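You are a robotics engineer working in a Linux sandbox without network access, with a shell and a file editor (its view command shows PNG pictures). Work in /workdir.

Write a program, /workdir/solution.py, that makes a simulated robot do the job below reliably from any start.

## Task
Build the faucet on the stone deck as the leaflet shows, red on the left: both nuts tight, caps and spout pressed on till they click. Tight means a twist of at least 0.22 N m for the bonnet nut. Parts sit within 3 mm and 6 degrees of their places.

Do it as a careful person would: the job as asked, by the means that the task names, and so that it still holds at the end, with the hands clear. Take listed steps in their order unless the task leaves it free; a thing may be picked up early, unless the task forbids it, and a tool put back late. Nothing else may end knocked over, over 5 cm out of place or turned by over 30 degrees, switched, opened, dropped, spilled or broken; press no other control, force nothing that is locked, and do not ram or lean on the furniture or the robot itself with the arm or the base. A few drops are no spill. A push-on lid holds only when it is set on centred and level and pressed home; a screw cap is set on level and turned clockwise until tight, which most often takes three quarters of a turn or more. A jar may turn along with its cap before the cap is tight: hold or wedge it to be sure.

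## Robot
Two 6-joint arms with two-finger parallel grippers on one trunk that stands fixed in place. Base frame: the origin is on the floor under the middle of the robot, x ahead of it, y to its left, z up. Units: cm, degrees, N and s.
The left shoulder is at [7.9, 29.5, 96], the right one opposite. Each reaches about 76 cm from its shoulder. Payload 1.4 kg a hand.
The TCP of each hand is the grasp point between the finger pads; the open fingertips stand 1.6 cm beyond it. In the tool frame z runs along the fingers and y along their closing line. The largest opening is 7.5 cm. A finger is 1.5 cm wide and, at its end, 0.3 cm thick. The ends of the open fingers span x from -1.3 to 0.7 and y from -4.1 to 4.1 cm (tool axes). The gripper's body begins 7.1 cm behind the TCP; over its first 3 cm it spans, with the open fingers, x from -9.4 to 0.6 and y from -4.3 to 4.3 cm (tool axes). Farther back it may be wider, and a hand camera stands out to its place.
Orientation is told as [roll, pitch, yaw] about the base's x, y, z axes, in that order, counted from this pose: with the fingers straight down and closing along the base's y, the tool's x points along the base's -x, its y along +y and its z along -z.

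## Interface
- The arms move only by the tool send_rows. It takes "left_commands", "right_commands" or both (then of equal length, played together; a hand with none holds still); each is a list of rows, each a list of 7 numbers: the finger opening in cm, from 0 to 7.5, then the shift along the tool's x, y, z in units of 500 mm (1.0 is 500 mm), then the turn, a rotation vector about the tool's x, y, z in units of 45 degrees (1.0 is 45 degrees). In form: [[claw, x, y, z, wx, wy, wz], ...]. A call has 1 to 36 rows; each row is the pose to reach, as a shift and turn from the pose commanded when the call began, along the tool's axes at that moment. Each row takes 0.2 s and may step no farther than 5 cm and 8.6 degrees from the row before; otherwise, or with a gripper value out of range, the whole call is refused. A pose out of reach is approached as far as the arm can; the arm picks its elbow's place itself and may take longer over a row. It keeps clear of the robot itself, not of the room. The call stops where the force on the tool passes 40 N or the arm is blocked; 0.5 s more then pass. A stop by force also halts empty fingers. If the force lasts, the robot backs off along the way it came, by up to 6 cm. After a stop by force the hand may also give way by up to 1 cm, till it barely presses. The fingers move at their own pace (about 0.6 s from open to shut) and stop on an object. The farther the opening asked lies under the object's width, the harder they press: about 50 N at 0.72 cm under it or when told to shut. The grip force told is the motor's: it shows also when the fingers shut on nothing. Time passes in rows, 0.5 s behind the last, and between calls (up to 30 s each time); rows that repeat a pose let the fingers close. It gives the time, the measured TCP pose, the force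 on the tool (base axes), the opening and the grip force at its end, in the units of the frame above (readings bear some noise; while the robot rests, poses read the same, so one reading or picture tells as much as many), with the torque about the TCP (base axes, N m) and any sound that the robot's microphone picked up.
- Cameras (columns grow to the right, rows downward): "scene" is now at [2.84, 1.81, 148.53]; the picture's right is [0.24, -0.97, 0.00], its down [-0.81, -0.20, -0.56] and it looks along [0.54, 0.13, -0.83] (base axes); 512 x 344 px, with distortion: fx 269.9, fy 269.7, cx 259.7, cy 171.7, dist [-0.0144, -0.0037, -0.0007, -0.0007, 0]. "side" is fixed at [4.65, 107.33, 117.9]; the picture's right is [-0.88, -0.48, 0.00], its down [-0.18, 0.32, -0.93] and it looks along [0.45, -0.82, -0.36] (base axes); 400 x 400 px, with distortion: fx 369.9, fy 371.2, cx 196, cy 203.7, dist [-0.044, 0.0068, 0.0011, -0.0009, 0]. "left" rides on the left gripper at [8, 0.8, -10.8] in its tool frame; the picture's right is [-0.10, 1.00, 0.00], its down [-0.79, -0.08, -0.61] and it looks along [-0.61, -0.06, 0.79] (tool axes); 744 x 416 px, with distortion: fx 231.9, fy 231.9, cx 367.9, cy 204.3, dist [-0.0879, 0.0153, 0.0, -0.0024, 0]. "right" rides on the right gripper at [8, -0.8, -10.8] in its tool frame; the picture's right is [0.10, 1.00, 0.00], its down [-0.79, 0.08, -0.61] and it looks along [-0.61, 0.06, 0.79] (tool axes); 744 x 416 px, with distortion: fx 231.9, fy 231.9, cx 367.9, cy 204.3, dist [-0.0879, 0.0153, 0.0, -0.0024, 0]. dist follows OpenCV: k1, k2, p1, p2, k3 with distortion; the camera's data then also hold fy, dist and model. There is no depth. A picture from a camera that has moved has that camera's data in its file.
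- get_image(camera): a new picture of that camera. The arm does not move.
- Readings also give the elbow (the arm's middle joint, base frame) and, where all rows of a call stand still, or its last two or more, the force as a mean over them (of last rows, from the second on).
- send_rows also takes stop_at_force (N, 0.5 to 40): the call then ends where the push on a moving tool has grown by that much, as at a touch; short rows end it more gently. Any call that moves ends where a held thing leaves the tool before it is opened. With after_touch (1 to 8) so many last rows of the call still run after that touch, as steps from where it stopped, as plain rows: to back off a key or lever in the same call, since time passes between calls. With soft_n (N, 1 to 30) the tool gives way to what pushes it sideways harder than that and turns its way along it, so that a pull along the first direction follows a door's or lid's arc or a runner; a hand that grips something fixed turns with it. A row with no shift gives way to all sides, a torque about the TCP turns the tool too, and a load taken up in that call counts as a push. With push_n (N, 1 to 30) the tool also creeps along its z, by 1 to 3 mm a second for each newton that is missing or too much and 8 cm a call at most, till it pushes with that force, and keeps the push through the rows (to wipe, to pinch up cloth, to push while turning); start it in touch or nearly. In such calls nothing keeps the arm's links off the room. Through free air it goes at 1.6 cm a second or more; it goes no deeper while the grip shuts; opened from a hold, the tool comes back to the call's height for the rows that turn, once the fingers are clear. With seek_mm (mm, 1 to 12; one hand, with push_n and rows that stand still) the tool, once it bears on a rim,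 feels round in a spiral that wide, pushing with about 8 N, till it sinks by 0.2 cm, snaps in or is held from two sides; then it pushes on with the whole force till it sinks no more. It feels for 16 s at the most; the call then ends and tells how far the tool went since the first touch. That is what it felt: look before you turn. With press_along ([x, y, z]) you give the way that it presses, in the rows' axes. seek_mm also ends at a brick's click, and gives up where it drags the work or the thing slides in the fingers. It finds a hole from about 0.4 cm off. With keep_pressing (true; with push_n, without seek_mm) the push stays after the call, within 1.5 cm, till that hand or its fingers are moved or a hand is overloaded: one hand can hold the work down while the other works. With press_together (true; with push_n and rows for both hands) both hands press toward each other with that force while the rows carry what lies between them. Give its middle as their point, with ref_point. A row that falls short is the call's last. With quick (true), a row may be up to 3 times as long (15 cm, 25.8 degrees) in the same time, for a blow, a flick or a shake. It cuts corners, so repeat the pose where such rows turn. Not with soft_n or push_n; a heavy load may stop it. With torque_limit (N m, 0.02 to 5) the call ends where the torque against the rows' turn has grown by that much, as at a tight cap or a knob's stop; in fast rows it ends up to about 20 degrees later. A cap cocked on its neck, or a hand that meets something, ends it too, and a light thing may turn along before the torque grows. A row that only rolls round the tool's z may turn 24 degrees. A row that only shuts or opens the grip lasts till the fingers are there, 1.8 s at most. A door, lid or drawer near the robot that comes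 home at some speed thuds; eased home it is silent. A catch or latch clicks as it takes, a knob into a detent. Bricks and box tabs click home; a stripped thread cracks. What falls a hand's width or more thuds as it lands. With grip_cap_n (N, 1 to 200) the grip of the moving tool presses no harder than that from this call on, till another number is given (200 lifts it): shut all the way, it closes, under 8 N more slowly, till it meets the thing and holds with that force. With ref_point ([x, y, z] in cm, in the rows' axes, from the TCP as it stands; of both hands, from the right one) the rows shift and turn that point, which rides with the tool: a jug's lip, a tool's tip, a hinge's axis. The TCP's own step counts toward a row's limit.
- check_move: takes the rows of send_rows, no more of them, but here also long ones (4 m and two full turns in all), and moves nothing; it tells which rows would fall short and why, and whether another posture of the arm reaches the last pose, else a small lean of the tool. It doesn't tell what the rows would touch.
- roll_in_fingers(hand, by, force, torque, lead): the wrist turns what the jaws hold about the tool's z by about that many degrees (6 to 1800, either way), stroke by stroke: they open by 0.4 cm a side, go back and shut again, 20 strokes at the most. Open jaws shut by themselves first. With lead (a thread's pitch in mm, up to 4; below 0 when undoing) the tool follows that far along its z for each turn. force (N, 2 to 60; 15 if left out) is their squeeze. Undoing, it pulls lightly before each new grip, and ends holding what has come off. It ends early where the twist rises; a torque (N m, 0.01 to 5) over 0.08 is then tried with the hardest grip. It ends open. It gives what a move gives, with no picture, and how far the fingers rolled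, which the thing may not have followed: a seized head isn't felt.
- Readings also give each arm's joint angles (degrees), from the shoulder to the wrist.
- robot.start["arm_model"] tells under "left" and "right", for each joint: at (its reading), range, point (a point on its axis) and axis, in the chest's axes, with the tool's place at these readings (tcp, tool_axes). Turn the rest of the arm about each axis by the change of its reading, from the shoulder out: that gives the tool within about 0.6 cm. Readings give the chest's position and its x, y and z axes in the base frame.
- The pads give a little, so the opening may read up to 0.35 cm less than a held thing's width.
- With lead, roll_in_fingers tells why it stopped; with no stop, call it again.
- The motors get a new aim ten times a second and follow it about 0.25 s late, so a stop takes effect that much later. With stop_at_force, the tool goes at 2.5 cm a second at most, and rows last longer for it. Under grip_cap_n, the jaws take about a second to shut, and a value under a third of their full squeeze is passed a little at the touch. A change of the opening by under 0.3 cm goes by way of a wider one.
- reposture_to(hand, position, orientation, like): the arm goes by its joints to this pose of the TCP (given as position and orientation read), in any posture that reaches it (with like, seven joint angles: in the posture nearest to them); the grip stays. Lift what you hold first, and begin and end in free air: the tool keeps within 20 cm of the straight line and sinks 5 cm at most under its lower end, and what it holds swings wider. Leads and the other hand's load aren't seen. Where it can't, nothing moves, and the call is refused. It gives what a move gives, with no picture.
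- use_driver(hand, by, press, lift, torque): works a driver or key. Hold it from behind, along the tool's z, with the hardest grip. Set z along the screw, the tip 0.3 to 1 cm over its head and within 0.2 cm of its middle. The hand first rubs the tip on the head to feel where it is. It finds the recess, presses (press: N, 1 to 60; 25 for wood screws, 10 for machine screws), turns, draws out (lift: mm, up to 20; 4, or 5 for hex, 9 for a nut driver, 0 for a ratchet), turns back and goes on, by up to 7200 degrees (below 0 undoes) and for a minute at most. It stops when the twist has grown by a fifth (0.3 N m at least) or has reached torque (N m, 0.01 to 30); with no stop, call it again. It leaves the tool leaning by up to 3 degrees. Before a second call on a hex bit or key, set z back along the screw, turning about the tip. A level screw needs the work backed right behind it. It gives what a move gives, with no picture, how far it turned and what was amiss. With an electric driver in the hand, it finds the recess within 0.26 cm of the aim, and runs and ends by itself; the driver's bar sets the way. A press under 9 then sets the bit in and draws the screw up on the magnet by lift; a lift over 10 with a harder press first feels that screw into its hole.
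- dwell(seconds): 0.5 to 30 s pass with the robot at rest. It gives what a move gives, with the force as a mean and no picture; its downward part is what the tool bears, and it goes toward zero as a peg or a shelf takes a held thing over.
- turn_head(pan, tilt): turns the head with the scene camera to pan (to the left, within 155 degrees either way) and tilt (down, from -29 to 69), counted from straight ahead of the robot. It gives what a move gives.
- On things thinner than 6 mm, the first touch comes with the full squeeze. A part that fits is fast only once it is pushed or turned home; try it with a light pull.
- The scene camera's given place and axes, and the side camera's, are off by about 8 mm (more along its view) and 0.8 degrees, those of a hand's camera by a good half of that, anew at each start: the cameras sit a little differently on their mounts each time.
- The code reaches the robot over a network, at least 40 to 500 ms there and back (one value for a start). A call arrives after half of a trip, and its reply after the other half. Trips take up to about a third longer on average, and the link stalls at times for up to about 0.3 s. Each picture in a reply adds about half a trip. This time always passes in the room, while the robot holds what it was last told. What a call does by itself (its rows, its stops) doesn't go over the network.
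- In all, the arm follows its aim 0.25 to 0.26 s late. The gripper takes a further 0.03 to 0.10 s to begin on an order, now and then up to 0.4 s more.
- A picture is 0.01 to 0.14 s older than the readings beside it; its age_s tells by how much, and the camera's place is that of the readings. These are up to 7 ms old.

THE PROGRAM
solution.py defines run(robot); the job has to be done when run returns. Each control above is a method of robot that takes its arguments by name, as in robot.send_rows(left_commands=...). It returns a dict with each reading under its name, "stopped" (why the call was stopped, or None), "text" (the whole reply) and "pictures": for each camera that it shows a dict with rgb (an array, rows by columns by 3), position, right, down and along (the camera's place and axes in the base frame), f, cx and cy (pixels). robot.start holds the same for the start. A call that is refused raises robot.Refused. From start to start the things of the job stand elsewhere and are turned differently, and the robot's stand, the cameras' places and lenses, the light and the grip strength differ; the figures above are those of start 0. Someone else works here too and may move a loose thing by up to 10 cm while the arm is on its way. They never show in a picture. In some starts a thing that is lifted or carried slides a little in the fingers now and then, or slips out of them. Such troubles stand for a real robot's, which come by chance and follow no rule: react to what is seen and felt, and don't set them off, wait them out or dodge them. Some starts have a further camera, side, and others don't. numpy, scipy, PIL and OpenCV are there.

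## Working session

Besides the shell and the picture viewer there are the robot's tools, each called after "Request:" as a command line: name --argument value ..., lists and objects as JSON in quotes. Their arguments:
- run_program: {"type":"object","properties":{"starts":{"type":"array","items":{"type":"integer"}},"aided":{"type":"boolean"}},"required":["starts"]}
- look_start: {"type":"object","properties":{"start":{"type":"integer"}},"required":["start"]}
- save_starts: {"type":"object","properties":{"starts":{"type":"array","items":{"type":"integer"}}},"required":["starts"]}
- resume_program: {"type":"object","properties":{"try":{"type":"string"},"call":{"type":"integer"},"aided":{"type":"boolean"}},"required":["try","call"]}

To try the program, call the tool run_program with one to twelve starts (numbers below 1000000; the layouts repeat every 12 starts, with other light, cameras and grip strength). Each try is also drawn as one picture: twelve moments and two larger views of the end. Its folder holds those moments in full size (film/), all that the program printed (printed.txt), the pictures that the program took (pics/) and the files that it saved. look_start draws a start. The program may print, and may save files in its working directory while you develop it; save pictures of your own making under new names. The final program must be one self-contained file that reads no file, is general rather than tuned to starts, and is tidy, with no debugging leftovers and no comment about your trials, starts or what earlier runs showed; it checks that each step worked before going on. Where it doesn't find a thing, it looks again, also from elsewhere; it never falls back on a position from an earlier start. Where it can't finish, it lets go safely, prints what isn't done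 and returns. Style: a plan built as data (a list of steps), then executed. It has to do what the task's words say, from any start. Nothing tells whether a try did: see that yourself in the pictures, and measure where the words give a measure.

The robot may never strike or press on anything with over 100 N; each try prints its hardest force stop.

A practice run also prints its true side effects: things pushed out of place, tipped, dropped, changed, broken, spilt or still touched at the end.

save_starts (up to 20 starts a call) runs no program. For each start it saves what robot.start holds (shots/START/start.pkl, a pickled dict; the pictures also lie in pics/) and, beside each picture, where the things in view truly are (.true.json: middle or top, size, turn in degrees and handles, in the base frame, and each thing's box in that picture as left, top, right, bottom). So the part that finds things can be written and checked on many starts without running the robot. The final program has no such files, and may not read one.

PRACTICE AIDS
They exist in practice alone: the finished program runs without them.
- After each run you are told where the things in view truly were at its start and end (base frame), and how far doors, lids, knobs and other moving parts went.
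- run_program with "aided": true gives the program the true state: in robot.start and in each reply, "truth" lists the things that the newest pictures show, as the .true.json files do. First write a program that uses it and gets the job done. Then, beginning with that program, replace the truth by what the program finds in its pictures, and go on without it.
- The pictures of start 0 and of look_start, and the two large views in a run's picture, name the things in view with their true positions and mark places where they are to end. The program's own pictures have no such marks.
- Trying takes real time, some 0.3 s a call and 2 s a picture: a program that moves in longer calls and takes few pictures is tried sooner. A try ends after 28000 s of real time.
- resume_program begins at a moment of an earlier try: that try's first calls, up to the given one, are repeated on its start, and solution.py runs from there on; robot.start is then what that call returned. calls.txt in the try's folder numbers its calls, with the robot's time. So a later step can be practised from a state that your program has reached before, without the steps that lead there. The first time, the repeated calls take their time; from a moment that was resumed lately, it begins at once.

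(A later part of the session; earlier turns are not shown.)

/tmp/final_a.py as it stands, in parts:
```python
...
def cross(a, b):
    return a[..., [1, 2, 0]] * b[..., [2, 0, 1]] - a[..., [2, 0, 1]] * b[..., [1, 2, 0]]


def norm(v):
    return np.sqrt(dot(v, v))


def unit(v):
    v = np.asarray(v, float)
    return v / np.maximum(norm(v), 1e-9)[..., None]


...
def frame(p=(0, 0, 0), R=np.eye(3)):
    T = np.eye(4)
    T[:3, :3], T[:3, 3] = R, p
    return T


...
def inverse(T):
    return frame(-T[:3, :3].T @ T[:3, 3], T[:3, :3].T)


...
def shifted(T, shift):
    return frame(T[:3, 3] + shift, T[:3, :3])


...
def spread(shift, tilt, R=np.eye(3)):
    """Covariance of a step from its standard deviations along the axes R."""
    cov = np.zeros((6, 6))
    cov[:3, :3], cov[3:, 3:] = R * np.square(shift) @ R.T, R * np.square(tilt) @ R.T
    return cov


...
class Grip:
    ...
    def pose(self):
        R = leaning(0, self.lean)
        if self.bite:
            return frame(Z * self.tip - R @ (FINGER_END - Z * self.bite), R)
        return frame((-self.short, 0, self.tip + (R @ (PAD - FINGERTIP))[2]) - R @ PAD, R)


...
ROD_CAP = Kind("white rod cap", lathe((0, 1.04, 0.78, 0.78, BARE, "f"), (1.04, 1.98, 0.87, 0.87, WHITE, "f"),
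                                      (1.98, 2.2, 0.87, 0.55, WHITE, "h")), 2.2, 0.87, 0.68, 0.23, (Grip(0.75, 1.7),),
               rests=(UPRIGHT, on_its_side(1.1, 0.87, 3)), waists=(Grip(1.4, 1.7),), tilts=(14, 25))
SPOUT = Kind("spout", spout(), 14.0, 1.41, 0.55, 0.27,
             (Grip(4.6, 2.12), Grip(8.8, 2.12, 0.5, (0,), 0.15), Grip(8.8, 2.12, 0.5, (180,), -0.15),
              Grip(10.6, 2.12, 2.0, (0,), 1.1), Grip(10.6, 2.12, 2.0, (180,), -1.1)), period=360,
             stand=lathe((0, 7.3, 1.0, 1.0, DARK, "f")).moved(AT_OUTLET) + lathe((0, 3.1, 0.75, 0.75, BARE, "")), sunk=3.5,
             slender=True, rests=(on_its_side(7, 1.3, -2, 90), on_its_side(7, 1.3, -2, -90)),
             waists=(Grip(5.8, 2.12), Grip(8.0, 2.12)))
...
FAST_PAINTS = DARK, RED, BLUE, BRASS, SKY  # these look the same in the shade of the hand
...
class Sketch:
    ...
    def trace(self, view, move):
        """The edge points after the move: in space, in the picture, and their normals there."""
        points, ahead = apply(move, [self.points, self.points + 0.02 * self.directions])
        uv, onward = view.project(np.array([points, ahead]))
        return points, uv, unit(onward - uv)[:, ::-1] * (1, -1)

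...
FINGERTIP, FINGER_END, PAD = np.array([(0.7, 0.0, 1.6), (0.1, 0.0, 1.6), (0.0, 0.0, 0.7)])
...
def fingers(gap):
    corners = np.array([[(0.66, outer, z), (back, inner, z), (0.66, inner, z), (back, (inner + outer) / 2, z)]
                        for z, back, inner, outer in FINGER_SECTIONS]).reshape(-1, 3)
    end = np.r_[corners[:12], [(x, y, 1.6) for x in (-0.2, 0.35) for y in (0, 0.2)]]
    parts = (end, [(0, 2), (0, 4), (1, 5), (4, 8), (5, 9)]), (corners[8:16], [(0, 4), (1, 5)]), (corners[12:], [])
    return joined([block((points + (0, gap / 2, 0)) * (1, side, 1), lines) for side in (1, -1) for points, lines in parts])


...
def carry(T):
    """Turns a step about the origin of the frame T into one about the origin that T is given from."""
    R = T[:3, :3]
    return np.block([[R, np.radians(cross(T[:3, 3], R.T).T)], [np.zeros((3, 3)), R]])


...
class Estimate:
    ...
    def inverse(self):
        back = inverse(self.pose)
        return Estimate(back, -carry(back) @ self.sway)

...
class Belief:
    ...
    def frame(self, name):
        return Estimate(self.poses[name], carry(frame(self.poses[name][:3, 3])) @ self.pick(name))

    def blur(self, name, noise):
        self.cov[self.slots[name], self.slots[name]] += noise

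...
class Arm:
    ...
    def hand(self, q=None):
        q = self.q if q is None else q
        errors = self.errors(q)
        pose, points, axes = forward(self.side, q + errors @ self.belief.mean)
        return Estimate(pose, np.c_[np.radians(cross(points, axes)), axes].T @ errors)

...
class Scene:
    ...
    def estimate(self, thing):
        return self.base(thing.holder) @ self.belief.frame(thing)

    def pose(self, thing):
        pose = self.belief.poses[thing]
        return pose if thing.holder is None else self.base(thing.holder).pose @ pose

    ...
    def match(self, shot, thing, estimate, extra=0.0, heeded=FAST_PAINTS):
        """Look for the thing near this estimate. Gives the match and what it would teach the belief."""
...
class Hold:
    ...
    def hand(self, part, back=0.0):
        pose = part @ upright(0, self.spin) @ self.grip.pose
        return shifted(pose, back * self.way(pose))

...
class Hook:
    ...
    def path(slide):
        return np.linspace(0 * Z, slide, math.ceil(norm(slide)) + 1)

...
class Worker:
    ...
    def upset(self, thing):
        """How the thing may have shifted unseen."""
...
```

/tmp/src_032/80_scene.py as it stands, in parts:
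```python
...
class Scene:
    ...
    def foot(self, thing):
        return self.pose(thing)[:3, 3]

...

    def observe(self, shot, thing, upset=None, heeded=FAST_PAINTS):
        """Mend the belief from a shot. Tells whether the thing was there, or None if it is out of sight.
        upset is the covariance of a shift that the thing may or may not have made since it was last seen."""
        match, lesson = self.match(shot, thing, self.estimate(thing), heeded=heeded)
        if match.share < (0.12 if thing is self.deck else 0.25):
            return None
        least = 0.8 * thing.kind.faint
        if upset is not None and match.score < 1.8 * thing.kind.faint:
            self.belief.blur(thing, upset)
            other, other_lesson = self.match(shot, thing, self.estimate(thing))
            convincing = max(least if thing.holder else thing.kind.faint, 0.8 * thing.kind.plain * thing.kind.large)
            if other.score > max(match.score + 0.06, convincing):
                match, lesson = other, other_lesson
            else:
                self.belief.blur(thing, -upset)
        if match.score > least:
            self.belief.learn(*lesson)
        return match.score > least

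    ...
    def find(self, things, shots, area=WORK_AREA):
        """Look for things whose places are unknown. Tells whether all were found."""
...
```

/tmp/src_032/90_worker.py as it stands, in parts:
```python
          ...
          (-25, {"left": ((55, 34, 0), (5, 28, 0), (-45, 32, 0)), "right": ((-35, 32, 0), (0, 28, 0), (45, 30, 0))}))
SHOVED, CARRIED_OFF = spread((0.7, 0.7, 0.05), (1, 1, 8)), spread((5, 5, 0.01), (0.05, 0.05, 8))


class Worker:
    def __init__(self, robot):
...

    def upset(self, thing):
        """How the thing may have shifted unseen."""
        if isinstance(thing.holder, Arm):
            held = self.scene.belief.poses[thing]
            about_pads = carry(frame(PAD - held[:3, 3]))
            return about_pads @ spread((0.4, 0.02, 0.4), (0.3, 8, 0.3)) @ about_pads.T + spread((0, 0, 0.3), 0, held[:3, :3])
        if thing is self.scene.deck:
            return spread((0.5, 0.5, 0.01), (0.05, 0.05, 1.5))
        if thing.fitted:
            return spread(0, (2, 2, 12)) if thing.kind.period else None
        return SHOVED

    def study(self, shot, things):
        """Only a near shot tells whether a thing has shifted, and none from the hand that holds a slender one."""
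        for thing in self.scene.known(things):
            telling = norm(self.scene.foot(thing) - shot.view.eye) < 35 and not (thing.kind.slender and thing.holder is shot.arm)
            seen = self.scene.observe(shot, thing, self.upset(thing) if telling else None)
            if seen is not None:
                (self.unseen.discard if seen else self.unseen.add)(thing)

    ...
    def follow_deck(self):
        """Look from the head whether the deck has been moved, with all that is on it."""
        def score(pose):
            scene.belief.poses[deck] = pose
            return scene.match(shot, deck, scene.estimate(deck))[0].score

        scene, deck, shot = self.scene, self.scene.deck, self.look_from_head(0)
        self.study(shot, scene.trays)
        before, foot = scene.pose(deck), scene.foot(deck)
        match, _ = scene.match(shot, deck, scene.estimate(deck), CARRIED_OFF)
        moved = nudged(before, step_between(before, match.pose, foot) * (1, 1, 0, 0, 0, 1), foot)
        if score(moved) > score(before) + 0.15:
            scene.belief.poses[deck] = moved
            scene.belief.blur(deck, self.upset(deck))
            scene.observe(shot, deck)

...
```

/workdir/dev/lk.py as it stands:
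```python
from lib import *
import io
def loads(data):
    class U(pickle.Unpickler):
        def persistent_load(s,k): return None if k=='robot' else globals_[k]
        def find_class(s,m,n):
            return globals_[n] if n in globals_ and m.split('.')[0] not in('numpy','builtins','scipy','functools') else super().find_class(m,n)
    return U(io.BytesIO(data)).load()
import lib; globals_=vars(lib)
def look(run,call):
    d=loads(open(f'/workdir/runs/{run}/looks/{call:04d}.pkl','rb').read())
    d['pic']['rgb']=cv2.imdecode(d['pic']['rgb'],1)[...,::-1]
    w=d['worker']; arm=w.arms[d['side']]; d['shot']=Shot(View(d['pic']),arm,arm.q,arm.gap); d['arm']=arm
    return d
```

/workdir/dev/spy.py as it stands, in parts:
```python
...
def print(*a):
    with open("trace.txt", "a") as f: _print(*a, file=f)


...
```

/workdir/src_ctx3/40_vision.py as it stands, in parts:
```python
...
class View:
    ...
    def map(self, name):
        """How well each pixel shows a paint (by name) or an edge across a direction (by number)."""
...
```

View /tmp/a.png

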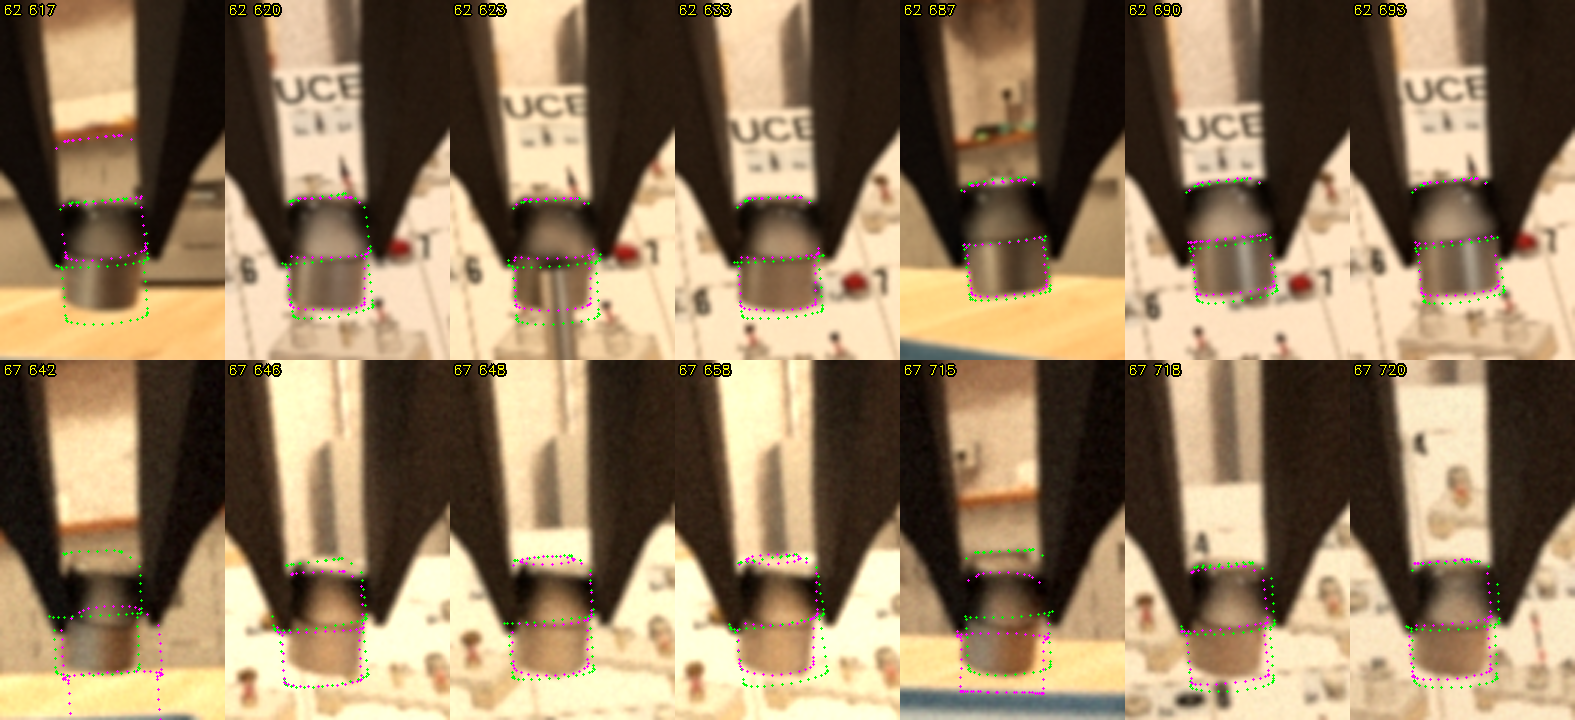

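```bash
cd /workdir/dev; cat > f9.py <<'EOF'
from lk import *
import copy, re
from multiprocessing import Pool
def job(run):
    out = []
    tr = open(f'/workdir/runs/{run}/trace.txt').read()
    for m in re.finditer(r"look\[(\d+)\].* wrc:", tr):
        try: d = look(run, int(m.group(1)))
        except Exception as e: continue
        w = d['worker']; cap = next(t for t in w.scene.parts if t.kind is ROD_CAP)
        if not isinstance(cap.holder, Arm): continue
        sc = w.scene; shot = d['shot']
        a, _ = sc.match(shot, cap, sc.estimate(cap)); P = sc.pose(cap)
        up = w.upset(cap); sc.belief.blur(cap, up)
        b, _ = sc.match(shot, cap, sc.estimate(cap))
        out.append(f"{a.score:.2f}/{b.score:.2f}@{norm((b.pose - a.pose)[:3, 3]):.1f}")
    return run, out
runs = sorted(os.path.basename(r) for r in glob.glob('/workdir/runs/0[23]*') if glob.glob(r + '/looks') and os.path.basename(r)[:3] in ('024', '026', '027', '028', '030', '031'))
with Pool(8) as p:
    for run, out in p.map(job, runs): print(run, ' '.join(out))
EOF
timeout 500 python3 f9.py; nproc
```

```text
024_start36 0.35/0.35@0.1 0.47/0.45@0.0 0.42/0.43@0.0 0.40/0.39@0.1
024_start37 
024_start38 0.40/0.39@0.1 0.44/0.48@0.1 0.42/0.45@0.2 0.45/0.48@0.1
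024_start39 0.36/0.36@0.2 0.44/0.48@0.1 0.39/0.39@0.0 0.43/0.46@0.1
024_start40 0.42/0.41@0.1 0.48/0.49@0.0 0.45/0.45@0.0 0.45/0.41@0.1
024_start41 0.32/0.31@0.2 0.34/0.34@0.0 0.33/0.35@0.0 0.31/0.31@0.1
026_start42 0.40/0.41@0.0 0.41/0.41@0.1 0.40/0.41@0.0 0.44/0.44@0.0
026_start43 0.34/0.35@0.1 0.39/0.42@0.1 0.43/0.44@0.0 0.44/0.44@0.0
026_start44 0.42/0.39@0.1 0.40/0.39@0.1 0.39/0.37@0.1 0.42/0.40@0.1
026_start45 0.46/0.46@0.2 0.38/0.40@0.2 0.34/0.34@0.0 0.39/0.39@0.0 0.37/0.36@0.0 0.37/0.37@0.0
026_start46 0.46/0.44@0.0 0.43/0.44@0.1 0.42/0.44@0.1 0.44/0.45@0.0 0.38/0.37@0.0 0.40/0.36@0.1
026_start47 0.39/0.39@0.3 0.36/0.35@0.2 0.34/0.35@0.6 0.45/0.47@0.0 0.48/0.50@0.0 0.43/0.43@0.2
027_start36 0.37/0.40@1.2 0.46/0.44@0.1 0.41/0.38@0.2 0.46/0.46@0.0
027_start43 0.37/0.40@0.4 0.40/0.40@0.3 0.39/0.39@0.1 0.37/0.36@0.1 0.42/0.44@0.1 0.42/0.41@0.1 0.38/0.37@0.0
027_start44 0.43/0.43@0.0 0.41/0.36@0.4 0.42/0.38@0.4 0.43/0.39@0.2 0.41/0.41@0.1 0.42/0.42@0.1 0.37/0.36@0.3 0.40/0.39@0.2 0.41/0.38@0.3 0.41/0.38@0.2 0.38/0.37@0.0 0.40/0.37@0.1 0.37/0.38@0.1 0.39/0.37@0.2 0.39/0.37@0.2 0.39/0.39@0.0 0.37/0.37@0.1 0.39/0.37@0.0 0.40/0.38@0.2 0.40/0.40@0.1 0.38/0.38@0.1 0.41/0.39@0.1 0.38/0.37@0.5 0.37/0.36@0.1 0.40/0.41@0.0 0.42/0.41@0.2
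027_start45 0.38/0.38@0.1 0.37/0.39@0.3 0.34/0.35@0.0 0.33/0.33@0.0 0.33/0.31@0.0 0.34/0.33@0.0
028_start48 0.43/0.43@0.0 0.51/0.49@0.1 0.46/0.45@0.0 0.47/0.43@0.0
028_start49 0.45/0.45@0.0 0.49/0.49@0.0 0.40/0.39@0.1 0.45/0.49@0.0 0.47/0.48@0.0 0.54/0.50@0.0
028_start50 0.34/0.35@0.0 0.48/0.48@0.0 0.35/0.36@0.0 0.39/0.36@0.0
028_start51 
028_start52 0.42/0.36@0.1 0.47/0.47@0.0 0.45/0.41@0.2 0.40/0.40@0.2
028_start53 0.20/0.32@0.9 0.37/0.36@0.0 0.36/0.36@0.0 0.35/0.34@0.0
030_start54 0.50/0.53@0.0 0.46/0.46@0.0 0.53/0.54@0.0 0.53/0.53@0.0
030_start55 0.47/0.50@0.0 0.50/0.50@0.0 0.50/0.50@0.0 0.53/0.53@0.0
030_start56 0.41/0.39@0.0 0.30/0.30@0.2 0.34/0.35@0.0 0.29/0.30@0.0
030_start57 0.48/0.48@0.0 0.42/0.41@0.2 0.34/0.43@1.2 0.19/0.30@1.2 0.30/0.33@0.8 0.31/0.30@0.3
030_start58 0.45/0.46@0.0 0.43/0.44@0.1 0.43/0.43@0.1 0.45/0.46@0.0 0.42/0.43@0.0 0.42/0.42@0.0
030_start59 0.36/0.36@0.1 0.39/0.38@0.1 0.35/0.37@0.0 0.47/0.47@0.1 0.46/0.48@0.0 0.44/0.46@0.1
031_start54 
2
```

```bash
cd /workdir; cat > /tmp/ed1.py <<'EOF'
def sub(path, old, new):
    s = open(path).read(); assert s.count(old) == 1, (path, old, s.count(old)); open(path, 'w').write(s.replace(old, new))
sub('src/80_scene.py', '''    def observe(self, shot, thing, upset=None, heeded=FAST_PAINTS):
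        """Mend the belief from a shot. Tells whether the thing was there, or None if it is out of sight.
        upset is the covariance of a shift that the thing may or may not have made since it was last seen."""''',
'''    def observe(self, shot, thing, upsets=(), heeded=FAST_PAINTS):
        """Mend the belief from a shot. Tells whether the thing was there, or None if it is out of sight.
        upsets are the covariances of shifts that the thing may or may not have made since it was last seen."""''')
sub('src/80_scene.py', '''        least = 0.8 * thing.kind.faint
        if upset is not None and match.score < 1.8 * thing.kind.faint:
            self.belief.blur(thing, upset)
            other, other_lesson = self.match(shot, thing, self.estimate(thing))
            convincing = max(least if thing.holder else thing.kind.faint, 0.8 * thing.kind.plain * thing.kind.large)
            if other.score > max(match.score + 0.06, convincing):
                match, lesson = other, other_lesson
            else:
                self.belief.blur(thing, -upset)
        if match.score > least:''', '''        least, suffered = 0.8 * thing.kind.faint, 0.0
        convincing = max(least if thing.holder else thing.kind.faint, 0.8 * thing.kind.plain * thing.kind.large)
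        for upset in upsets:
            if match.score < 1.8 * thing.kind.faint:
                self.belief.blur(thing, upset)
                other, other_lesson = self.match(shot, thing, self.estimate(thing))
                self.belief.blur(thing, -upset)
                if other.score > max(match.score + 0.06, convincing):
                    match, lesson, suffered = other, other_lesson, upset
        self.belief.blur(thing, suffered)
        if match.score > least:''')
sub('src/90_worker.py', '''    def upset(self, thing):
        """How the thing may have shifted unseen."""
        if isinstance(thing.holder, Arm):
            held = self.scene.belief.poses[thing]
            about_pads = carry(frame(PAD - held[:3, 3]))
            return about_pads @ spread((0.4, 0.02, 0.4), (0.3, 8, 0.3)) @ about_pads.T + spread((0, 0, 0.3), 0, held[:3, :3])
        if thing is self.scene.deck:
            return spread((0.5, 0.5, 0.01), (0.05, 0.05, 1.5))
        if thing.fitted:
            return spread(0, (2, 2, 12)) if thing.kind.period else None
        return SHOVED
''', '''    def upsets(self, thing):
        """How the thing may have shifted unseen. The spout's bend lets it slide far through the fingers."""
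        if isinstance(thing.holder, Arm):
            held = self.scene.belief.poses[thing]
            about_pads, lengthwise = carry(frame(PAD - held[:3, 3])), spread((0, 0, 0.3), 0, held[:3, :3])
            return [about_pads @ spread((far, 0.02, far), (0.3, turned, 0.3)) @ about_pads.T + lengthwise
                    for far, turned in (SLIDES if thing.kind is SPOUT else SLIDES[:1])]
        if thing is self.scene.deck:
            return [DRAGGED]
        if thing.fitted:
            return [spread(0, (2, 2, 12))] if thing.kind.period else []
        return [SHOVED]
''')
sub('src/90_worker.py', "self.upset(thing) if telling else None", "self.upsets(thing) if telling else ()")
sub('src/90_worker.py', "scene.belief.blur(deck, self.upset(deck))", "scene.belief.blur(deck, DRAGGED)")
sub('src/90_worker.py', '''spread((5, 5, 0.01), (0.05, 0.05, 8))
''', '''spread((5, 5, 0.01), (0.05, 0.05, 8))
DRAGGED = spread((0.5, 0.5, 0.01), (0.05, 0.05, 1.5))
SLIDES = (0.4, 8), (1.2, 3), (1.5, 8)  # of a thing between the pads: cm and degrees
''')
EOF
python3 /tmp/ed1.py; cd dev; cat > f10.py <<'EOF'
from lk import *
import re, copy
from multiprocessing import Pool
def job(run):
    out = []; rng = np.random.default_rng(int(run[-2:]))
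    tr = open(f'/workdir/runs/{run}/trace.txt').read()
    i = tr.find('slip_on'); k = 0
    if i < 0: return run, out
    for m in re.finditer(r"look\[(\d+)\].* s:", tr[i:]):
        n = int(m.group(1)); d = look(run, n); w = d['worker']; sp = next(t for t in w.scene.parts if t.kind is SPOUT)
        if not isinstance(sp.holder, Arm) or sp.holder is d['arm']: continue
        k += 1
        if k > 2: break
        t0 = time.process_time(); w.study(d['shot'], d['things']); t0 = time.process_time() - t0
        good = w.scene.belief.poses[sp]; res = []
        for trial in range(4):
            d = look(run, n); w = d['worker']; sp = next(t for t in w.scene.parts if t.kind is SPOUT)
            a = rng.uniform(0, 2 * np.pi); before = w.scene.belief.poses[sp]
            w.scene.belief.poses[sp] = shifted(before, 1.5 * np.array([np.cos(a), 0, np.sin(a)]))
            w.study(d['shot'], d['things'])
            e = (w.scene.belief.poses[sp] - good)[:3, 3]; ray = unit(inverse(sp.holder.hand().pose)[:3, :3] @ (w.scene.foot(sp) - d['shot'].view.eye))
            res.append(f"{norm(cross(e, ray)):.1f}{'?' * (sp in w.unseen)}")
        out.append(f"[{t0:.1f}s moved {norm((good - before)[:3, 3]):.1f}] " + ' '.join(res))
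    return run, out
runs = sorted(os.path.basename(r) for r in glob.glob('/workdir/runs/0[23]*') if glob.glob(r + '/looks') and os.path.basename(r)[:3] in ('026', '028', '030'))
if len(sys.argv) > 1: globals_['SLIDES'] = eval(sys.argv[1])
with Pool(2) as p:
    for run, out in p.map(job, runs): print(run, '  '.join(out))
EOF
timeout 280 python3 f10.py; echo old; timeout 200 python3 f10.py '((0.4,8),)'
```

```text
026_start42 [0.5s moved 0.0] 0.0 1.0 0.1 0.1  [0.6s moved 0.0] 0.2 0.2 0.3 0.7
026_start43 [0.5s moved 0.1] 0.2 1.4 0.4 0.2  [0.4s moved 0.3] 0.3 0.3 1.8 0.5
026_start44 
026_start45 [0.5s moved 0.1] 0.3 0.2 0.8 0.4  [0.8s moved 0.1] 0.3 0.0 0.3 0.3
026_start46 [0.4s moved 0.1] 0.1 0.4 0.2 0.1  [0.7s moved 0.1] 0.1 0.2 0.1 0.1
026_start47 [0.7s moved 0.1] 0.1 0.2 0.4 0.9  [0.5s moved 0.0] 0.2 0.0 0.0 0.1
028_start48 [0.3s moved 0.1] 1.0 1.4? 1.5 0.9  [0.3s moved 0.0] 0.1 0.5 0.1 0.2
028_start49 [0.5s moved 1.2] 0.4 0.3 0.1 0.4  [0.5s moved 0.2] 0.2 0.3 0.2 0.3
028_start50 [0.4s moved 0.3] 1.2 0.9 0.2 0.3  [0.5s moved 0.0] 1.3? 0.2 0.1 0.1
028_start51 
028_start52 [0.4s moved 0.2] 1.1 0.5 0.9 0.4  [0.5s moved 0.1] 0.2 0.3 0.3 0.4
028_start53 [0.5s moved 0.1] 1.5 0.6 0.8 1.1  [0.6s moved 0.3] 0.1 0.0 0.0 0.0
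030_start54 [0.9s moved 0.1] 0.4 0.2 0.2 0.2  [0.9s moved 0.0] 0.3 0.3 0.2 0.3
030_start55 [0.4s moved 0.1] 0.2 0.3 0.6 0.5  [0.8s moved 0.1] 0.3 1.7 0.3 0.3
030_start56 [0.5s moved 0.1] 0.1 0.8 0.9 0.2  [0.6s moved 0.1] 0.2 0.4 0.2 0.5
030_start57 [0.2s moved 0.1] 1.0 1.3 0.5 0.5  [0.9s moved 0.2] 0.1 0.0 0.2 0.1
030_start58 [0.5s moved 0.0] 0.3 1.1 0.4 0.3  [0.5s moved 0.0] 1.6 0.2 0.6 0.2
030_start59 [0.5s moved 0.5] 0.1 1.5 0.1 0.3  [0.6s moved 0.1] 0.1 0.1 0.1 0.1
old
026_start42 [0.2s moved 0.0] 0.7? 1.0 0.6 1.2?  [0.3s moved 0.0] 0.2 1.4 1.5? 1.5?
026_start43 [0.3s moved 0.1] 0.6 1.4 0.4 0.8  [0.2s moved 0.3] 1.5? 1.2? 1.8 1.2?
026_start44 
026_start45 [0.4s moved 0.1] 1.5? 1.5 0.4 0.3  [0.4s moved 0.1] 0.5 1.6 1.6 1.0
026_start46 [0.4s moved 0.1] 1.2 0.4 0.6 1.3  [0.5s moved 0.1] 1.4? 0.2 0.1 1.3
026_start47 [0.4s moved 0.1] 1.4? 1.3? 1.3 0.9  [0.3s moved 0.0] 0.2 1.4? 1.5? 1.4
028_start48 [0.2s moved 0.1] 1.0 1.4? 1.5 0.9  [0.2s moved 0.0] 0.1 0.5 0.1 0.5
028_start49 [0.3s moved 1.2] 0.7 2.0? 0.6 2.1?  [0.5s moved 0.2] 1.6 0.3 1.6 0.3
028_start50 [0.5s moved 0.3] 1.2 0.9 1.5? 0.6  [0.5s moved 0.0] 1.3? 1.4? 0.1 0.4
028_start51 
028_start52 [0.2s moved 0.2] 1.1 1.3 1.4 0.4  [0.3s moved 0.1] 0.2 0.4 1.4? 0.4
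028_start53 [0.4s moved 0.1] 1.5 0.6 1.2? 1.3  [0.3s moved 0.2] 0.4 0.3 1.2 0.2
030_start54 [0.3s moved 0.1] 0.8 1.4 1.5 1.5  [0.3s moved 0.0] 0.3 1.5? 0.5 0.3
030_start55 [0.2s moved 0.1] 0.7 0.9 0.6 0.5  [0.3s moved 0.1] 1.5? 1.7 1.5? 1.5?
030_start56 [0.4s moved 0.1] 0.4 1.4 1.4 0.4  [0.5s moved 0.1] 1.4 1.3? 1.4 1.4?
030_start57 [0.2s moved 0.1] 1.0 1.3 0.5 0.5  [0.4s moved 0.2] 0.1 0.0 0.2 1.2
030_start58 [0.5s moved 0.0] 0.8 1.1 0.9 1.0  [0.3s moved 0.0] 1.6 0.2 1.4? 0.2
030_start59 [0.4s moved 0.5] 0.4 1.5 0.4 1.4?  [0.3s moved 0.1] 1.6? 1.5? 0.1 0.1
```

```bash
cd /workdir/dev; cat > f11.py <<'EOF'
from lk import *
import re, copy
from multiprocessing import Pool
def load(run, n):
    d = look(run, n); w = d['worker']; return d, w, next(t for t in w.scene.parts if t.kind is SPOUT)
def job(run):
    out = []; rng = np.random.default_rng(int(run[-2:]))
    tr = open(f'/workdir/runs/{run}/trace.txt').read()
    i = tr.find('slip_on'); ns = []
    if i < 0: return run, out
    for m in re.finditer(r"look\[(\d+)\].* s:", tr[i:]):
        n = int(m.group(1)); d, w, sp = load(run, n)
        if isinstance(sp.holder, Arm) and sp.holder is not d['arm']: ns.append(n)
        if len(ns) == 4: break
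    if len(ns) < 4: return run, out
    d, w, sp = load(run, ns[-1]); w.study(d['shot'], d['things']); good = w.scene.belief.poses[sp]
    for trial in range(3):
        a = rng.uniform(0, 2 * np.pi); res = []
        for blur in (0, 1):
            for k, n in enumerate(ns):
                d, w, sp = load(run, n); B = w.scene.belief; s = B.slots[sp]
                if k == 0:
                    B.poses[sp] = shifted(B.poses[sp], 1.5 * np.array([np.cos(a), 0, np.sin(a)]))
                    if blur: B.blur(sp, w.upsets(sp)[1])
                else:
                    B.poses[sp] = pose; extra = cov - B.cov[s, s]; ev, V = np.linalg.eigh(extra); B.blur(sp, V @ np.diag(ev.clip(0)) @ V.T)
                w.study(d['shot'], d['things']); pose, cov = B.poses[sp], B.cov[s, s].copy()
            e = sp.holder.hand().pose[:3, :3] @ (pose - good)[:3, 3]
            res.append(f"{norm(e[:2]):.1f},{e[2]:+.1f}")
        out.append('/'.join(res))
    return run, out
runs = sorted(os.path.basename(r) for r in glob.glob('/workdir/runs/0[23]*') if glob.glob(r + '/looks') and os.path.basename(r)[:3] in ('026', '028', '030'))
with Pool(2) as p:
    for run, out in p.map(job, runs): print(run, '   '.join(out))
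EOF
timeout 500 python3 f11.py
```

```text
026_start42 0.1,+0.1/0.0,+0.1   0.1,+0.1/0.1,+0.1   0.0,+0.1/0.0,+0.1
026_start43 0.1,-0.2/0.1,-0.2   0.1,-0.3/0.1,-0.3   0.1,-0.3/0.1,-0.3
026_start44 
026_start45 0.1,-0.3/0.1,-0.3   0.1,-0.3/0.1,-0.3   0.1,-0.4/0.1,-0.4
026_start46 0.1,-0.2/0.1,-0.2   0.1,-0.3/0.1,-0.2   0.0,-0.2/0.0,-0.2
026_start47 0.1,-0.1/0.1,-0.1   0.1,-0.1/0.1,-0.1   0.0,-0.1/0.0,-0.1
028_start48 0.1,-0.0/0.1,+0.0   0.1,+0.0/0.1,+0.0   0.1,+0.1/0.1,+0.0
028_start49 0.2,-0.0/0.2,-0.0   0.1,-0.1/0.0,-0.0   0.1,-0.1/0.1,-0.1
028_start50 0.1,-0.3/0.1,-0.1   0.2,-0.1/0.1,-0.2   0.0,-0.1/0.0,-0.1
028_start51 
028_start52 0.1,-0.2/0.1,-0.2   0.2,-0.3/0.2,-0.3   0.2,-0.3/0.2,-0.3
028_start53 0.2,+0.0/0.3,+0.0   0.1,-0.1/0.2,-0.2   0.1,-0.3/0.3,+0.0
030_start54 0.2,+0.2/0.2,+0.2   0.1,+0.1/0.1,+0.1   0.1,+0.1/0.1,+0.1
030_start55 0.1,-0.1/0.1,-0.1   0.1,-0.1/0.1,-0.1   0.1,-0.4/0.1,-0.4
030_start56 0.0,-0.1/0.0,-0.1   0.2,-0.2/0.2,-0.2   0.6,-0.7/0.6,-0.7
030_start57 0.0,-0.1/0.1,-0.2   0.0,-0.1/0.1,-0.2   0.1,-0.1/0.1,-0.2
030_start58 0.2,-0.0/0.2,-0.0   0.2,+0.0/0.2,+0.1   0.1,-0.0/0.1,-0.0
030_start59 0.0,+0.0/0.0,+0.0   0.1,-0.1/0.0,-0.0   0.0,+0.0/0.0,-0.0
```

```bash
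cd /workdir; grep -l "pop" runs/*/trace.txt | tail -8; f=$(grep -l "pop" runs/*/trace.txt | tail -1); grep -B14 -A12 "pop" $f | cut -c1-200 | tail -60; echo; for r in runs/026* runs/028* runs/030*; do awk '/STEP .* square spout/{c++} c==1' $r/trace.txt | awk '/STEP .* inspect/{exit} /approach|swung|heard|look/' | cut -c1-170 | head -0; done; for r in runs/026* runs/028* runs/030*; do echo $r $(awk '/STEP .* square spout/{c++} c>=1' $r/trace.txt | grep -c swung) $(awk '/STEP .* square spout/{c++} c>=1' $r/trace.txt | grep approach | sed 's/.*\] //; s/off.*//' | tr '\n' ';'); done
```

```text
runs/014_start10/trace.txt
runs/014_start6/trace.txt
runs/023_start4/trace.txt
runs/024_start38/trace.txt
runs/024_start41/trace.txt
runs/028_start50/trace.txt
runs/028_start53/trace.txt
runs/031_start54/trace.txt
    crept in 4, miss [-0.02  0.01 -0.04]
    shut gap 5.27 force 58.7
    look[670] lb:T.94 err [ 2.49 -8.99  0.19] tilt 1/1 deckpos [-12.29   2.47] foot -3.2
  insert left lean 36 tip 0.3 off 7 spare 17.6
    look[673] d:F.01/.07 lb:T.83 err [ 2.44 -8.77 -0.02] tilt 0/1 deckpos [-4.01  8.77] foot 9.1
press_home low base shank: the deck is not where it was
  followed [np.float64(1.01), np.float64(1.01), np.float64(0.05), np.float64(0.28)] [50.68 17.44 73.86]
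  insert left lean 36 tip 0.3 off 7 spare 17.6
    look[679] d:F0.02/.07 lb:T.85 err [ 2.51 -9.05  0.01] tilt 1/2 deckpos [-4.42  8.95] foot 8.9
    look[681] d:F0.09/.01 lb:T.19/.62 err [ 2.62 -8.89 -0.1 ] tilt 18/17 deckpos [-4.71  8.94] foot 5.8
    [683] heard: pop
    crept in 5, miss [ 0.07 -0.06 -0.02]
    look[687] d:F0.05/.03 lb:T.73 err [ 2.73 -8.77 -0.32] tilt 9/11 deckpos [-4.41  8.75] foot 6.1
    crept in 5, miss [ 0.08  0.02 -0.04]
    press[693] 6  F [-9.8  0.   5.7] gap 5.13 foot [-0.81 -0.55  6.6 ]
    [694] the left tool went since the first touch: [0.03, 0.11, 0.03]
    press[694] 8 {'seek_mm': 4} F [-9.8 -1.7  5.9] gap 5.1 foot [-0.69 -0.52  6.6 ]
press_home low base shank: the low base does not go on
  followed [np.float64(1.01), np.float64(1.01), np.float64(0.08), np.float64(0.29)] [50.68 17.44 73.86]
  insert left lean 36 tip 0.3 off 7 spare 17.6
    look[701] d:F.05/.10 lb:T.47/.85 err [ 2.47 -8.97  0.02] tilt 12/12 deckpos [-3.91  8.87] foot 8.8
    look[703] d:F0.02/.04 lb:T.90 err [ 2.55 -9.02  0.06] tilt 3/2 deckpos [-4.52  8.95] foot 6.6
press_home low base shank: the left hand fell short
--
  approach low base at [40.67 11.34 73.96] left lean 36 tip 0.3 off 21 spare 24.4
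    look[727] d:F.18/.39 t:T.78 t:T.74 tb:F.21 lb:T.91 err [ 2.42 -8.91 -0.03] tilt 0/0
    look[729] lb:T.93 err [ 2.43 -8.93 -0.03] tilt 0/0
    crept in 5, miss [ 0.07 -0.04  0.05]
    shut gap 5.13 force 59.2
    look[737] lb:T.96 err [ 2.51 -8.88  0.15] tilt 0/1 deckpos [-12.8    2.55] foot -3.0
  insert left lean 36 tip 0.3 off 7 spare 17.6
    look[740] d:F0.01/.08 lb:T.85 err [ 2.55 -8.78  0.03] tilt 0/1 deckpos [-4.01  8.77] foot 9.1
press_home low base shank: the deck is not where it was
  followed [np.float64(1.01), np.float64(1.01), np.float64(0.08), np.float64(0.28)] [50.67 17.45 73.86]
  insert left lean 36 tip 0.3 off 7 spare 17.6
    look[746] d:F0.02/.06 lb:T.87 err [ 2.54 -9.06  0.03] tilt 1/2 deckpos [-4.32  8.95] foot 8.9
    [747] heard: snap
    look[748] d:F0.07/.01 lb:T.74 err [ 2.68 -8.88  0.04] tilt 7/0 deckpos [-4.61  8.94] foot 6.6
    [749] heard: pop
    crept in 7, miss [ 0.3  -0.04  0.09]
    look[756] d:F0.07/.04 lb:T.72 err [ 2.74 -8.74 -0.58] tilt 6/2 deckpos [-4.3   8.66] foot 6.3
press_home low base shank: the left hand fell short
  followed [np.float64(1.01), np.float64(1.01), np.float64(0.07), np.float64(0.29)] [50.67 17.44 73.86]
  insert left lean 36 tip 0.3 off 7 spare 17.6
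    look[765] d:F0.01/.06 lb:T.75 err [ 2.6  -8.99 -0.02] tilt 7/1 deckpos [-4.41  8.85] foot 8.7
    [766] heard: snap
    look[767] d:F.00/.06 lb:T.77 err [ 2.61 -8.85 -0.33] tilt 8/1 deckpos [-4.21  8.86] foot 7.7
    [774] heard: pop
    crept in 7, miss [ 0.28 -0.03  0.03]
    look[775] d:F0.02/.04 lb:T.21/.42 err [ 3.16 -8.75 -1.92] tilt 27/5 deckpos [-4.5   8.65] foot 5.1
    crept in 5, miss [-0.29  0.43 -0.01]
    press[781] 6  F [-0.1 -4.6 10.8] gap 5.1 foot [-0.88 -0.42  5.24]
    [782] the left tool went since the first touch: [0.03, 0.04, 0.01]
    press[782] 8 {'seek_mm': 4} F [-12.6   1.    5.3] gap 5.1 foot [-0.84 -0.44  5.24]
press_home low base shank: the low base does not go on
  followed [np.float64(1.0), np.float64(1.01), np.float64(0.05), np.float64(0.28)] [50.67 17.44 73.86]
  set_down at [40.68 11.29 73.96] tilt 0 left lean 36 tip 0.3 off 20 spare 24.3
    look[789] d:F.25/.44 lb:T.19/.47 err [ 3.27 -9.12 -1.18] tilt 32/8 deckpos [-13.5    2.73] foot -5.0
    press[791] 3  F [-1.5  0.5  2.6] gap 5.1 foot [-10.12  -6.12  -6.91]
  searched[795] low base: truth [([40.8, 11.4, 75.1], 0)] (array([39.99, 11.81, 73.98]), '', 'err [ 2.35 -8.8  -0.01] tilt 0/0')

runs/026_start42 0 left lean 41 tip 8.8 ;
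runs/026_start43 0 left lean 41 tip 8.8 ;
runs/026_start44 0
runs/026_start45 0 left lean 56 tip 8.8 ;
runs/026_start46 0 left lean 36 tip 8.8 ;
runs/026_start47 1 left lean 41 tip 8.8 ;left lean 36 tip 8.8 ;
runs/028_start48 0 left lean 41 tip 8.8 ;
runs/028_start49 3 left lean 71 tip 4.6 ;left lean 52 tip 8.8 ;left lean 52 tip 8.8 ;left lean 52 tip 8.8 ;
runs/028_start50 2 left lean 41 tip 8.8 ;left lean 36 tip 8.8 ;left lean 36 tip 8.8 ;
runs/028_start51 0
runs/028_start52 0 left lean 41 tip 8.8 ;
runs/028_start53 3 left lean 41 tip 8.8 ;left lean 45 tip 4.6 ;left lean 36 tip 4.6 ;left lean 30 tip 4.6 ;
runs/030_start54 0 left lean 41 tip 8.8 ;
runs/030_start55 0
runs/030_start56 0 left lean 41 tip 8.8 ;
runs/030_start57 0 left lean 78 tip 4.6 ;
runs/030_start58 0 left lean 36 tip 8.8 ;
runs/030_start59 1 left lean 41 tip 8.8 ;left lean 41 tip 8.8 ;
```

```bash
cd /workdir; for r in runs/028_start50 runs/028_start53 runs/028_start49; do echo $r; awk '/STEP .* square spout/{c++} c>=1' $r/trace.txt | grep -v "crept\|align\|STEP.*cap\|STEP.*handle" | sed 's/ d:[TF][^ ]*//; s/ \(rc\|bc\|bn\|tb\|ch\|ric\|bic\|g\|lb\|lr\|wrc\|t\):[TF][^ ]*//g' | cut -c1-150; done
```

```text
runs/028_start50
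STEP 49 square spout shank call 686 t 1177.1 cpu 161
  approach spout at [53.33 16.04 83.29] left lean 41 tip 8.8 off 12 spare 10.6
    look[692] s:T.31/.46 err [-0.24  0.03  0.19] tilt 2/4 yawerr -0 deckpos [-5.3  0. ] foot 2.3 yaw 0
    look[694] s:T.44/.45 err [-0.01  0.01  0.05] tilt 2/2 yawerr -0 deckpos [-5.3  0. ] foot 2.3 yaw 0
    [699] heard: snap
    shut gap 2.15 force 50.7
    [700] heard: pop
    swung to 3 of 4 F [-6.   4.4 -5. ] T [-0.08 -0.29 -0.03] gap 2.15
    look[705] s:T.41/.45 err [0.2  0.01 0.16] tilt 2/0 yawerr 0 deckpos [-5.3 -0.3] foot 2.3 yaw 4
  approach spout at [53.33 16.   83.16] left lean 36 tip 8.8 off 21 spare 9.8
    look[707] s:T.59 err [-0.   -0.01  0.02] tilt 2/2 yawerr -0 deckpos [-5.3 -0.3] foot 2.3 yaw 4
    look[709] s:T.44/.44 err [ 0.1  -0.   -0.09] tilt 2/1 yawerr -0 deckpos [-5.3 -0.3] foot 2.3 yaw 4
    [714] heard: snap
    shut gap 2.17 force 50.8
    [715] heard: pop
    swung to -4 of -4 F [-1.4  0.2 -7.1] T [ 0.01 -0.28  0.08] gap 2.15
    look[720] s:T.61 err [-0.09  0.01 -0.13] tilt 2/2 yawerr -0 deckpos [-5.3  0. ] foot 2.4 yaw 0
STEP 50 press_home spout shank call 720 t 1233.8 cpu 168
  approach spout at [53.32 16.04 83.13] left lean 36 tip 8.8 off 16 spare 11.3
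    look[722] s:T.49 err [-0.07 -0.01 -0.13] tilt 2/2 yawerr -0 deckpos [-5.3  0. ] foot 2.4 yaw 0
    look[724] s:T.48/.48 err [-0.1  -0.01 -0.15] tilt 2/2 yawerr -0 deckpos [-5.3  0. ] foot 2.4 yaw 0
    [729] heard: snap
    shut gap 2.15 force 51.2
    press[730] 8  F [-6.6  2.3  7.9] gap 2.15 foot 
    look[735] s:T.60 err [-0.09  0.04 -0.1 ] tilt 0/1 yawerr -0 deckpos [-5.1  0. ] foot 2.7 yaw 0
STEP 51 inspect call 735 t 1253.4 cpu 171
STEP 54 square spout shank call 740 t 1261.5 cpu 172
STEP 58 press_home spout shank call 740 t 1261.5 cpu 172
CLICKED ['hot', 'cold', 'shank', 'guide']
END [] calls 741 t 1267.0 cpu 172
runs/028_start53
STEP 49 square spout shank call 628 t 1154.8 cpu 142
  approach spout at [52.33 25.2  83.29] left lean 41 tip 8.8 off 54 spare 8.3
    look[633] s:T.47/.57 err [ 0.13 -0.08 -0.01] tilt 3/2 yawerr -0 deckpos [ 3.19 -0.93] foot 2.2 yaw 168
    look[635] s:T.47/.41 err [ 0.07 -0.06 -0.05] tilt 3/2 yawerr -1 deckpos [ 3.19 -0.93] foot 2.2 yaw 168
    shut gap 2.15 force 59.3
    swung to -119 of -120 F [-6.  -0.5 -3.3] T [ 0.05 -0.05  0.06] gap 2.15
    look[646] s:T.64 err [-0.07  0.06  0.01] tilt 3/4 yawerr -0 deckpos [-4.07 -3.16] foot 2.2 yaw 47
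  approach spout at [52.33 25.19 83.2 ] left lean 45 tip 4.6 off 68 spare 8.8 head-on
    look[649] s:T.41/.40 err [-0.03 -0.1  -0.05] tilt 3/2 yawerr 0 deckpos [-4.07 -3.16] foot 2.2 yaw 47
    look[651] s:T.37/.39 err [-0.05 -0.08 -0.06] tilt 3/2 yawerr 0 deckpos [-4.07 -3.16] foot 2.2 yaw 47
    shut gap 2.26 force 58.6
    swung to -46 of -47 F [ 8.  -2.5 -3.6] T [-0.04  0.06  0.11] gap 2.26
    look[662] s:T.38/.39 err [ 0.07 -0.07  0.09] tilt 2/3 yawerr 0 deckpos [-5.36  0.48] foot 2.3 yaw -6
  approach spout at [52.34 25.18 83.31] left lean 36 tip 4.6 off 53 spare 8.5
    look[664] s:T.42/.43 err [-0.1  -0.09  0.18] tilt 2/2 yawerr 0 deckpos [-5.36  0.48] foot 2.3 yaw -6
    look[666] s:T.45/.45 err [-0.05 -0.05  0.12] tilt 2/3 yawerr 0 deckpos [-5.36  0.48] foot 2.3 yaw -6
    [671] heard: snap
    shut gap 2.11 force 59.2
    [672] heard: pop
    swung to 5 of 6 F [-8.5  4.  -5.3] T [-0.08  0.01 -0.09] gap 2.11
    look[677] s:T.43/.44 err [-0.14 -0.22  0.05] tilt 2/1 yawerr -0 deckpos [-5.38  0.12] foot 2.4 yaw -1
STEP 50 press_home spout shank call 677 t 1249.8 cpu 152
  approach spout at [52.33 25.18 83.22] left lean 30 tip 4.6 off 57 spare 7.5
    look[679] s:T.44/.43 err [-0.16 -0.3   0.02] tilt 2/1 yawerr -0 deckpos [-5.38  0.12] foot 2.4 yaw -1
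    look[681] s:T.46/.48 err [-0.16 -0.27  0.02] tilt 2/1 yawerr -0 deckpos [-5.38  0.12] foot 2.4 yaw -1
    shut gap 2.12 force 58.8
    [689] heard: snap
    press[689] 8  F [-1.  -3.8 10.1] gap 2.12 foot 
    look[694] s:T.44/.45 err [-0.2  -0.21  0.11] tilt 0/2 yawerr 0 deckpos [-5.11  0.05] foot 2.7 yaw -1
STEP 51 inspect call 694 t 1276.4 cpu 156
STEP 54 square spout shank call 699 t 1285.5 cpu 158
STEP 58 press_home spout shank call 699 t 1285.5 cpu 158
CLICKED ['hot', 'cold', 'shank', 'guide']
END [] calls 700 t 1290.7 cpu 158
runs/028_start49
STEP 49 square spout shank call 741 t 1371.4 cpu 189
  approach spout at [59.87 16.1  83.42] left lean 71 tip 4.6 off -19 spare 18.2 head-on
    look[745] s:T.43/.43 err [ 0.34 -0.13  0.13] tilt 2/1 yawerr 2 deckpos [-4.76 -2.18] foot 2.3 yaw 31
    look[747] s:T.45/.46 err [ 0.35 -0.17  0.12] tilt 2/1 yawerr 2 deckpos [-4.76 -2.18] foot 2.3 yaw 31
    shut gap 2.11 force 52.0
    swung to -33 of -33 F [-9.1 -2.1 -1. ] T [-0.17 -0.26  0.08] gap 2.2
    look[758] s:T.41/.42 err [ 0.17 -0.05  0.09] tilt 3/4 yawerr -4 deckpos [-5.28 -0.99] foot 2.3 yaw 12
  approach spout at [59.87 16.09 83.29] left lean 52 tip 8.8 off 24 spare 9.9
    look[762] s:T.44/.41 err [0.12 0.05 0.07] tilt 3/2 yawerr -0 deckpos [-5.28 -0.99] foot 2.3 yaw 12
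    look[764] s:T.38/.41 err [0.11 0.08 0.06] tilt 3/2 yawerr -1 deckpos [-5.28 -0.99] foot 2.3 yaw 12
    shut gap 2.14 force 52.1
    swung to -7 of -8 F [ 9.5 -3.7 -2.7] T [-0.11  0.08  0.23] gap 2.14
    look[775] s:T.41/.42 err [ 0.41 -0.01 -0.16] tilt 3/1 yawerr 2 deckpos [-5.39 -0.59] foot 2.7 yaw 7
  approach spout at [59.87 16.09 83.31] left lean 52 tip 8.8 off 24 spare 9.8
    look[777] s:T.44/.46 err [ 0.43  0.01 -0.15] tilt 3/1 yawerr 2 deckpos [-5.39 -0.59] foot 2.7 yaw 7
    look[779] s:T.43/.45 err [ 0.44  0.04 -0.2 ] tilt 3/1 yawerr 2 deckpos [-5.39 -0.59] foot 2.7 yaw 7
    shut gap 2.14 force 51.6
    swung to -8 of -9 F [15.1 -5.7 -5.7] T [-0.09 -0.08  0.15] gap 2.14
    look[790] s:T.51 err [ 0.6  -0.01 -0.47] tilt 3/2 yawerr -0 deckpos [-5.5  0. ] foot 3.0 yaw 1
STEP 50 press_home spout shank call 790 t 1451.0 cpu 199
  approach spout at [59.86 16.08 83.22] left lean 52 tip 8.8 off 16 spare 10.2
    look[792] s:T.50 err [ 0.51  0.02 -0.51] tilt 3/1 yawerr -0 deckpos [-5.5  0. ] foot 3.0 yaw 1
    look[794] s:T.40/.37 err [ 0.49 -0.   -0.51] tilt 3/1 yawerr -0 deckpos [-5.5  0. ] foot 3.0 yaw 1
    shut gap 2.14 force 51.4
    press[800] 8  F [-7.3  1.7  6.7] gap 2.14 foot 
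    [802] heard: snap
    look[807] s:T.44/.54 err [-0.15  0.14 -0.13] tilt 0/2 yawerr -1 deckpos [-5.2  -0.09] foot 2.7 yaw 0
STEP 51 inspect call 807 t 1474.3 cpu 202
STEP 54 square spout shank call 813 t 1485.0 cpu 203
STEP 58 press_home spout shank call 813 t 1485.0 cpu 203
CLICKED ['hot', 'cold', 'shank', 'guide']
END [] calls 814 t 1490.8 cpu 203
```

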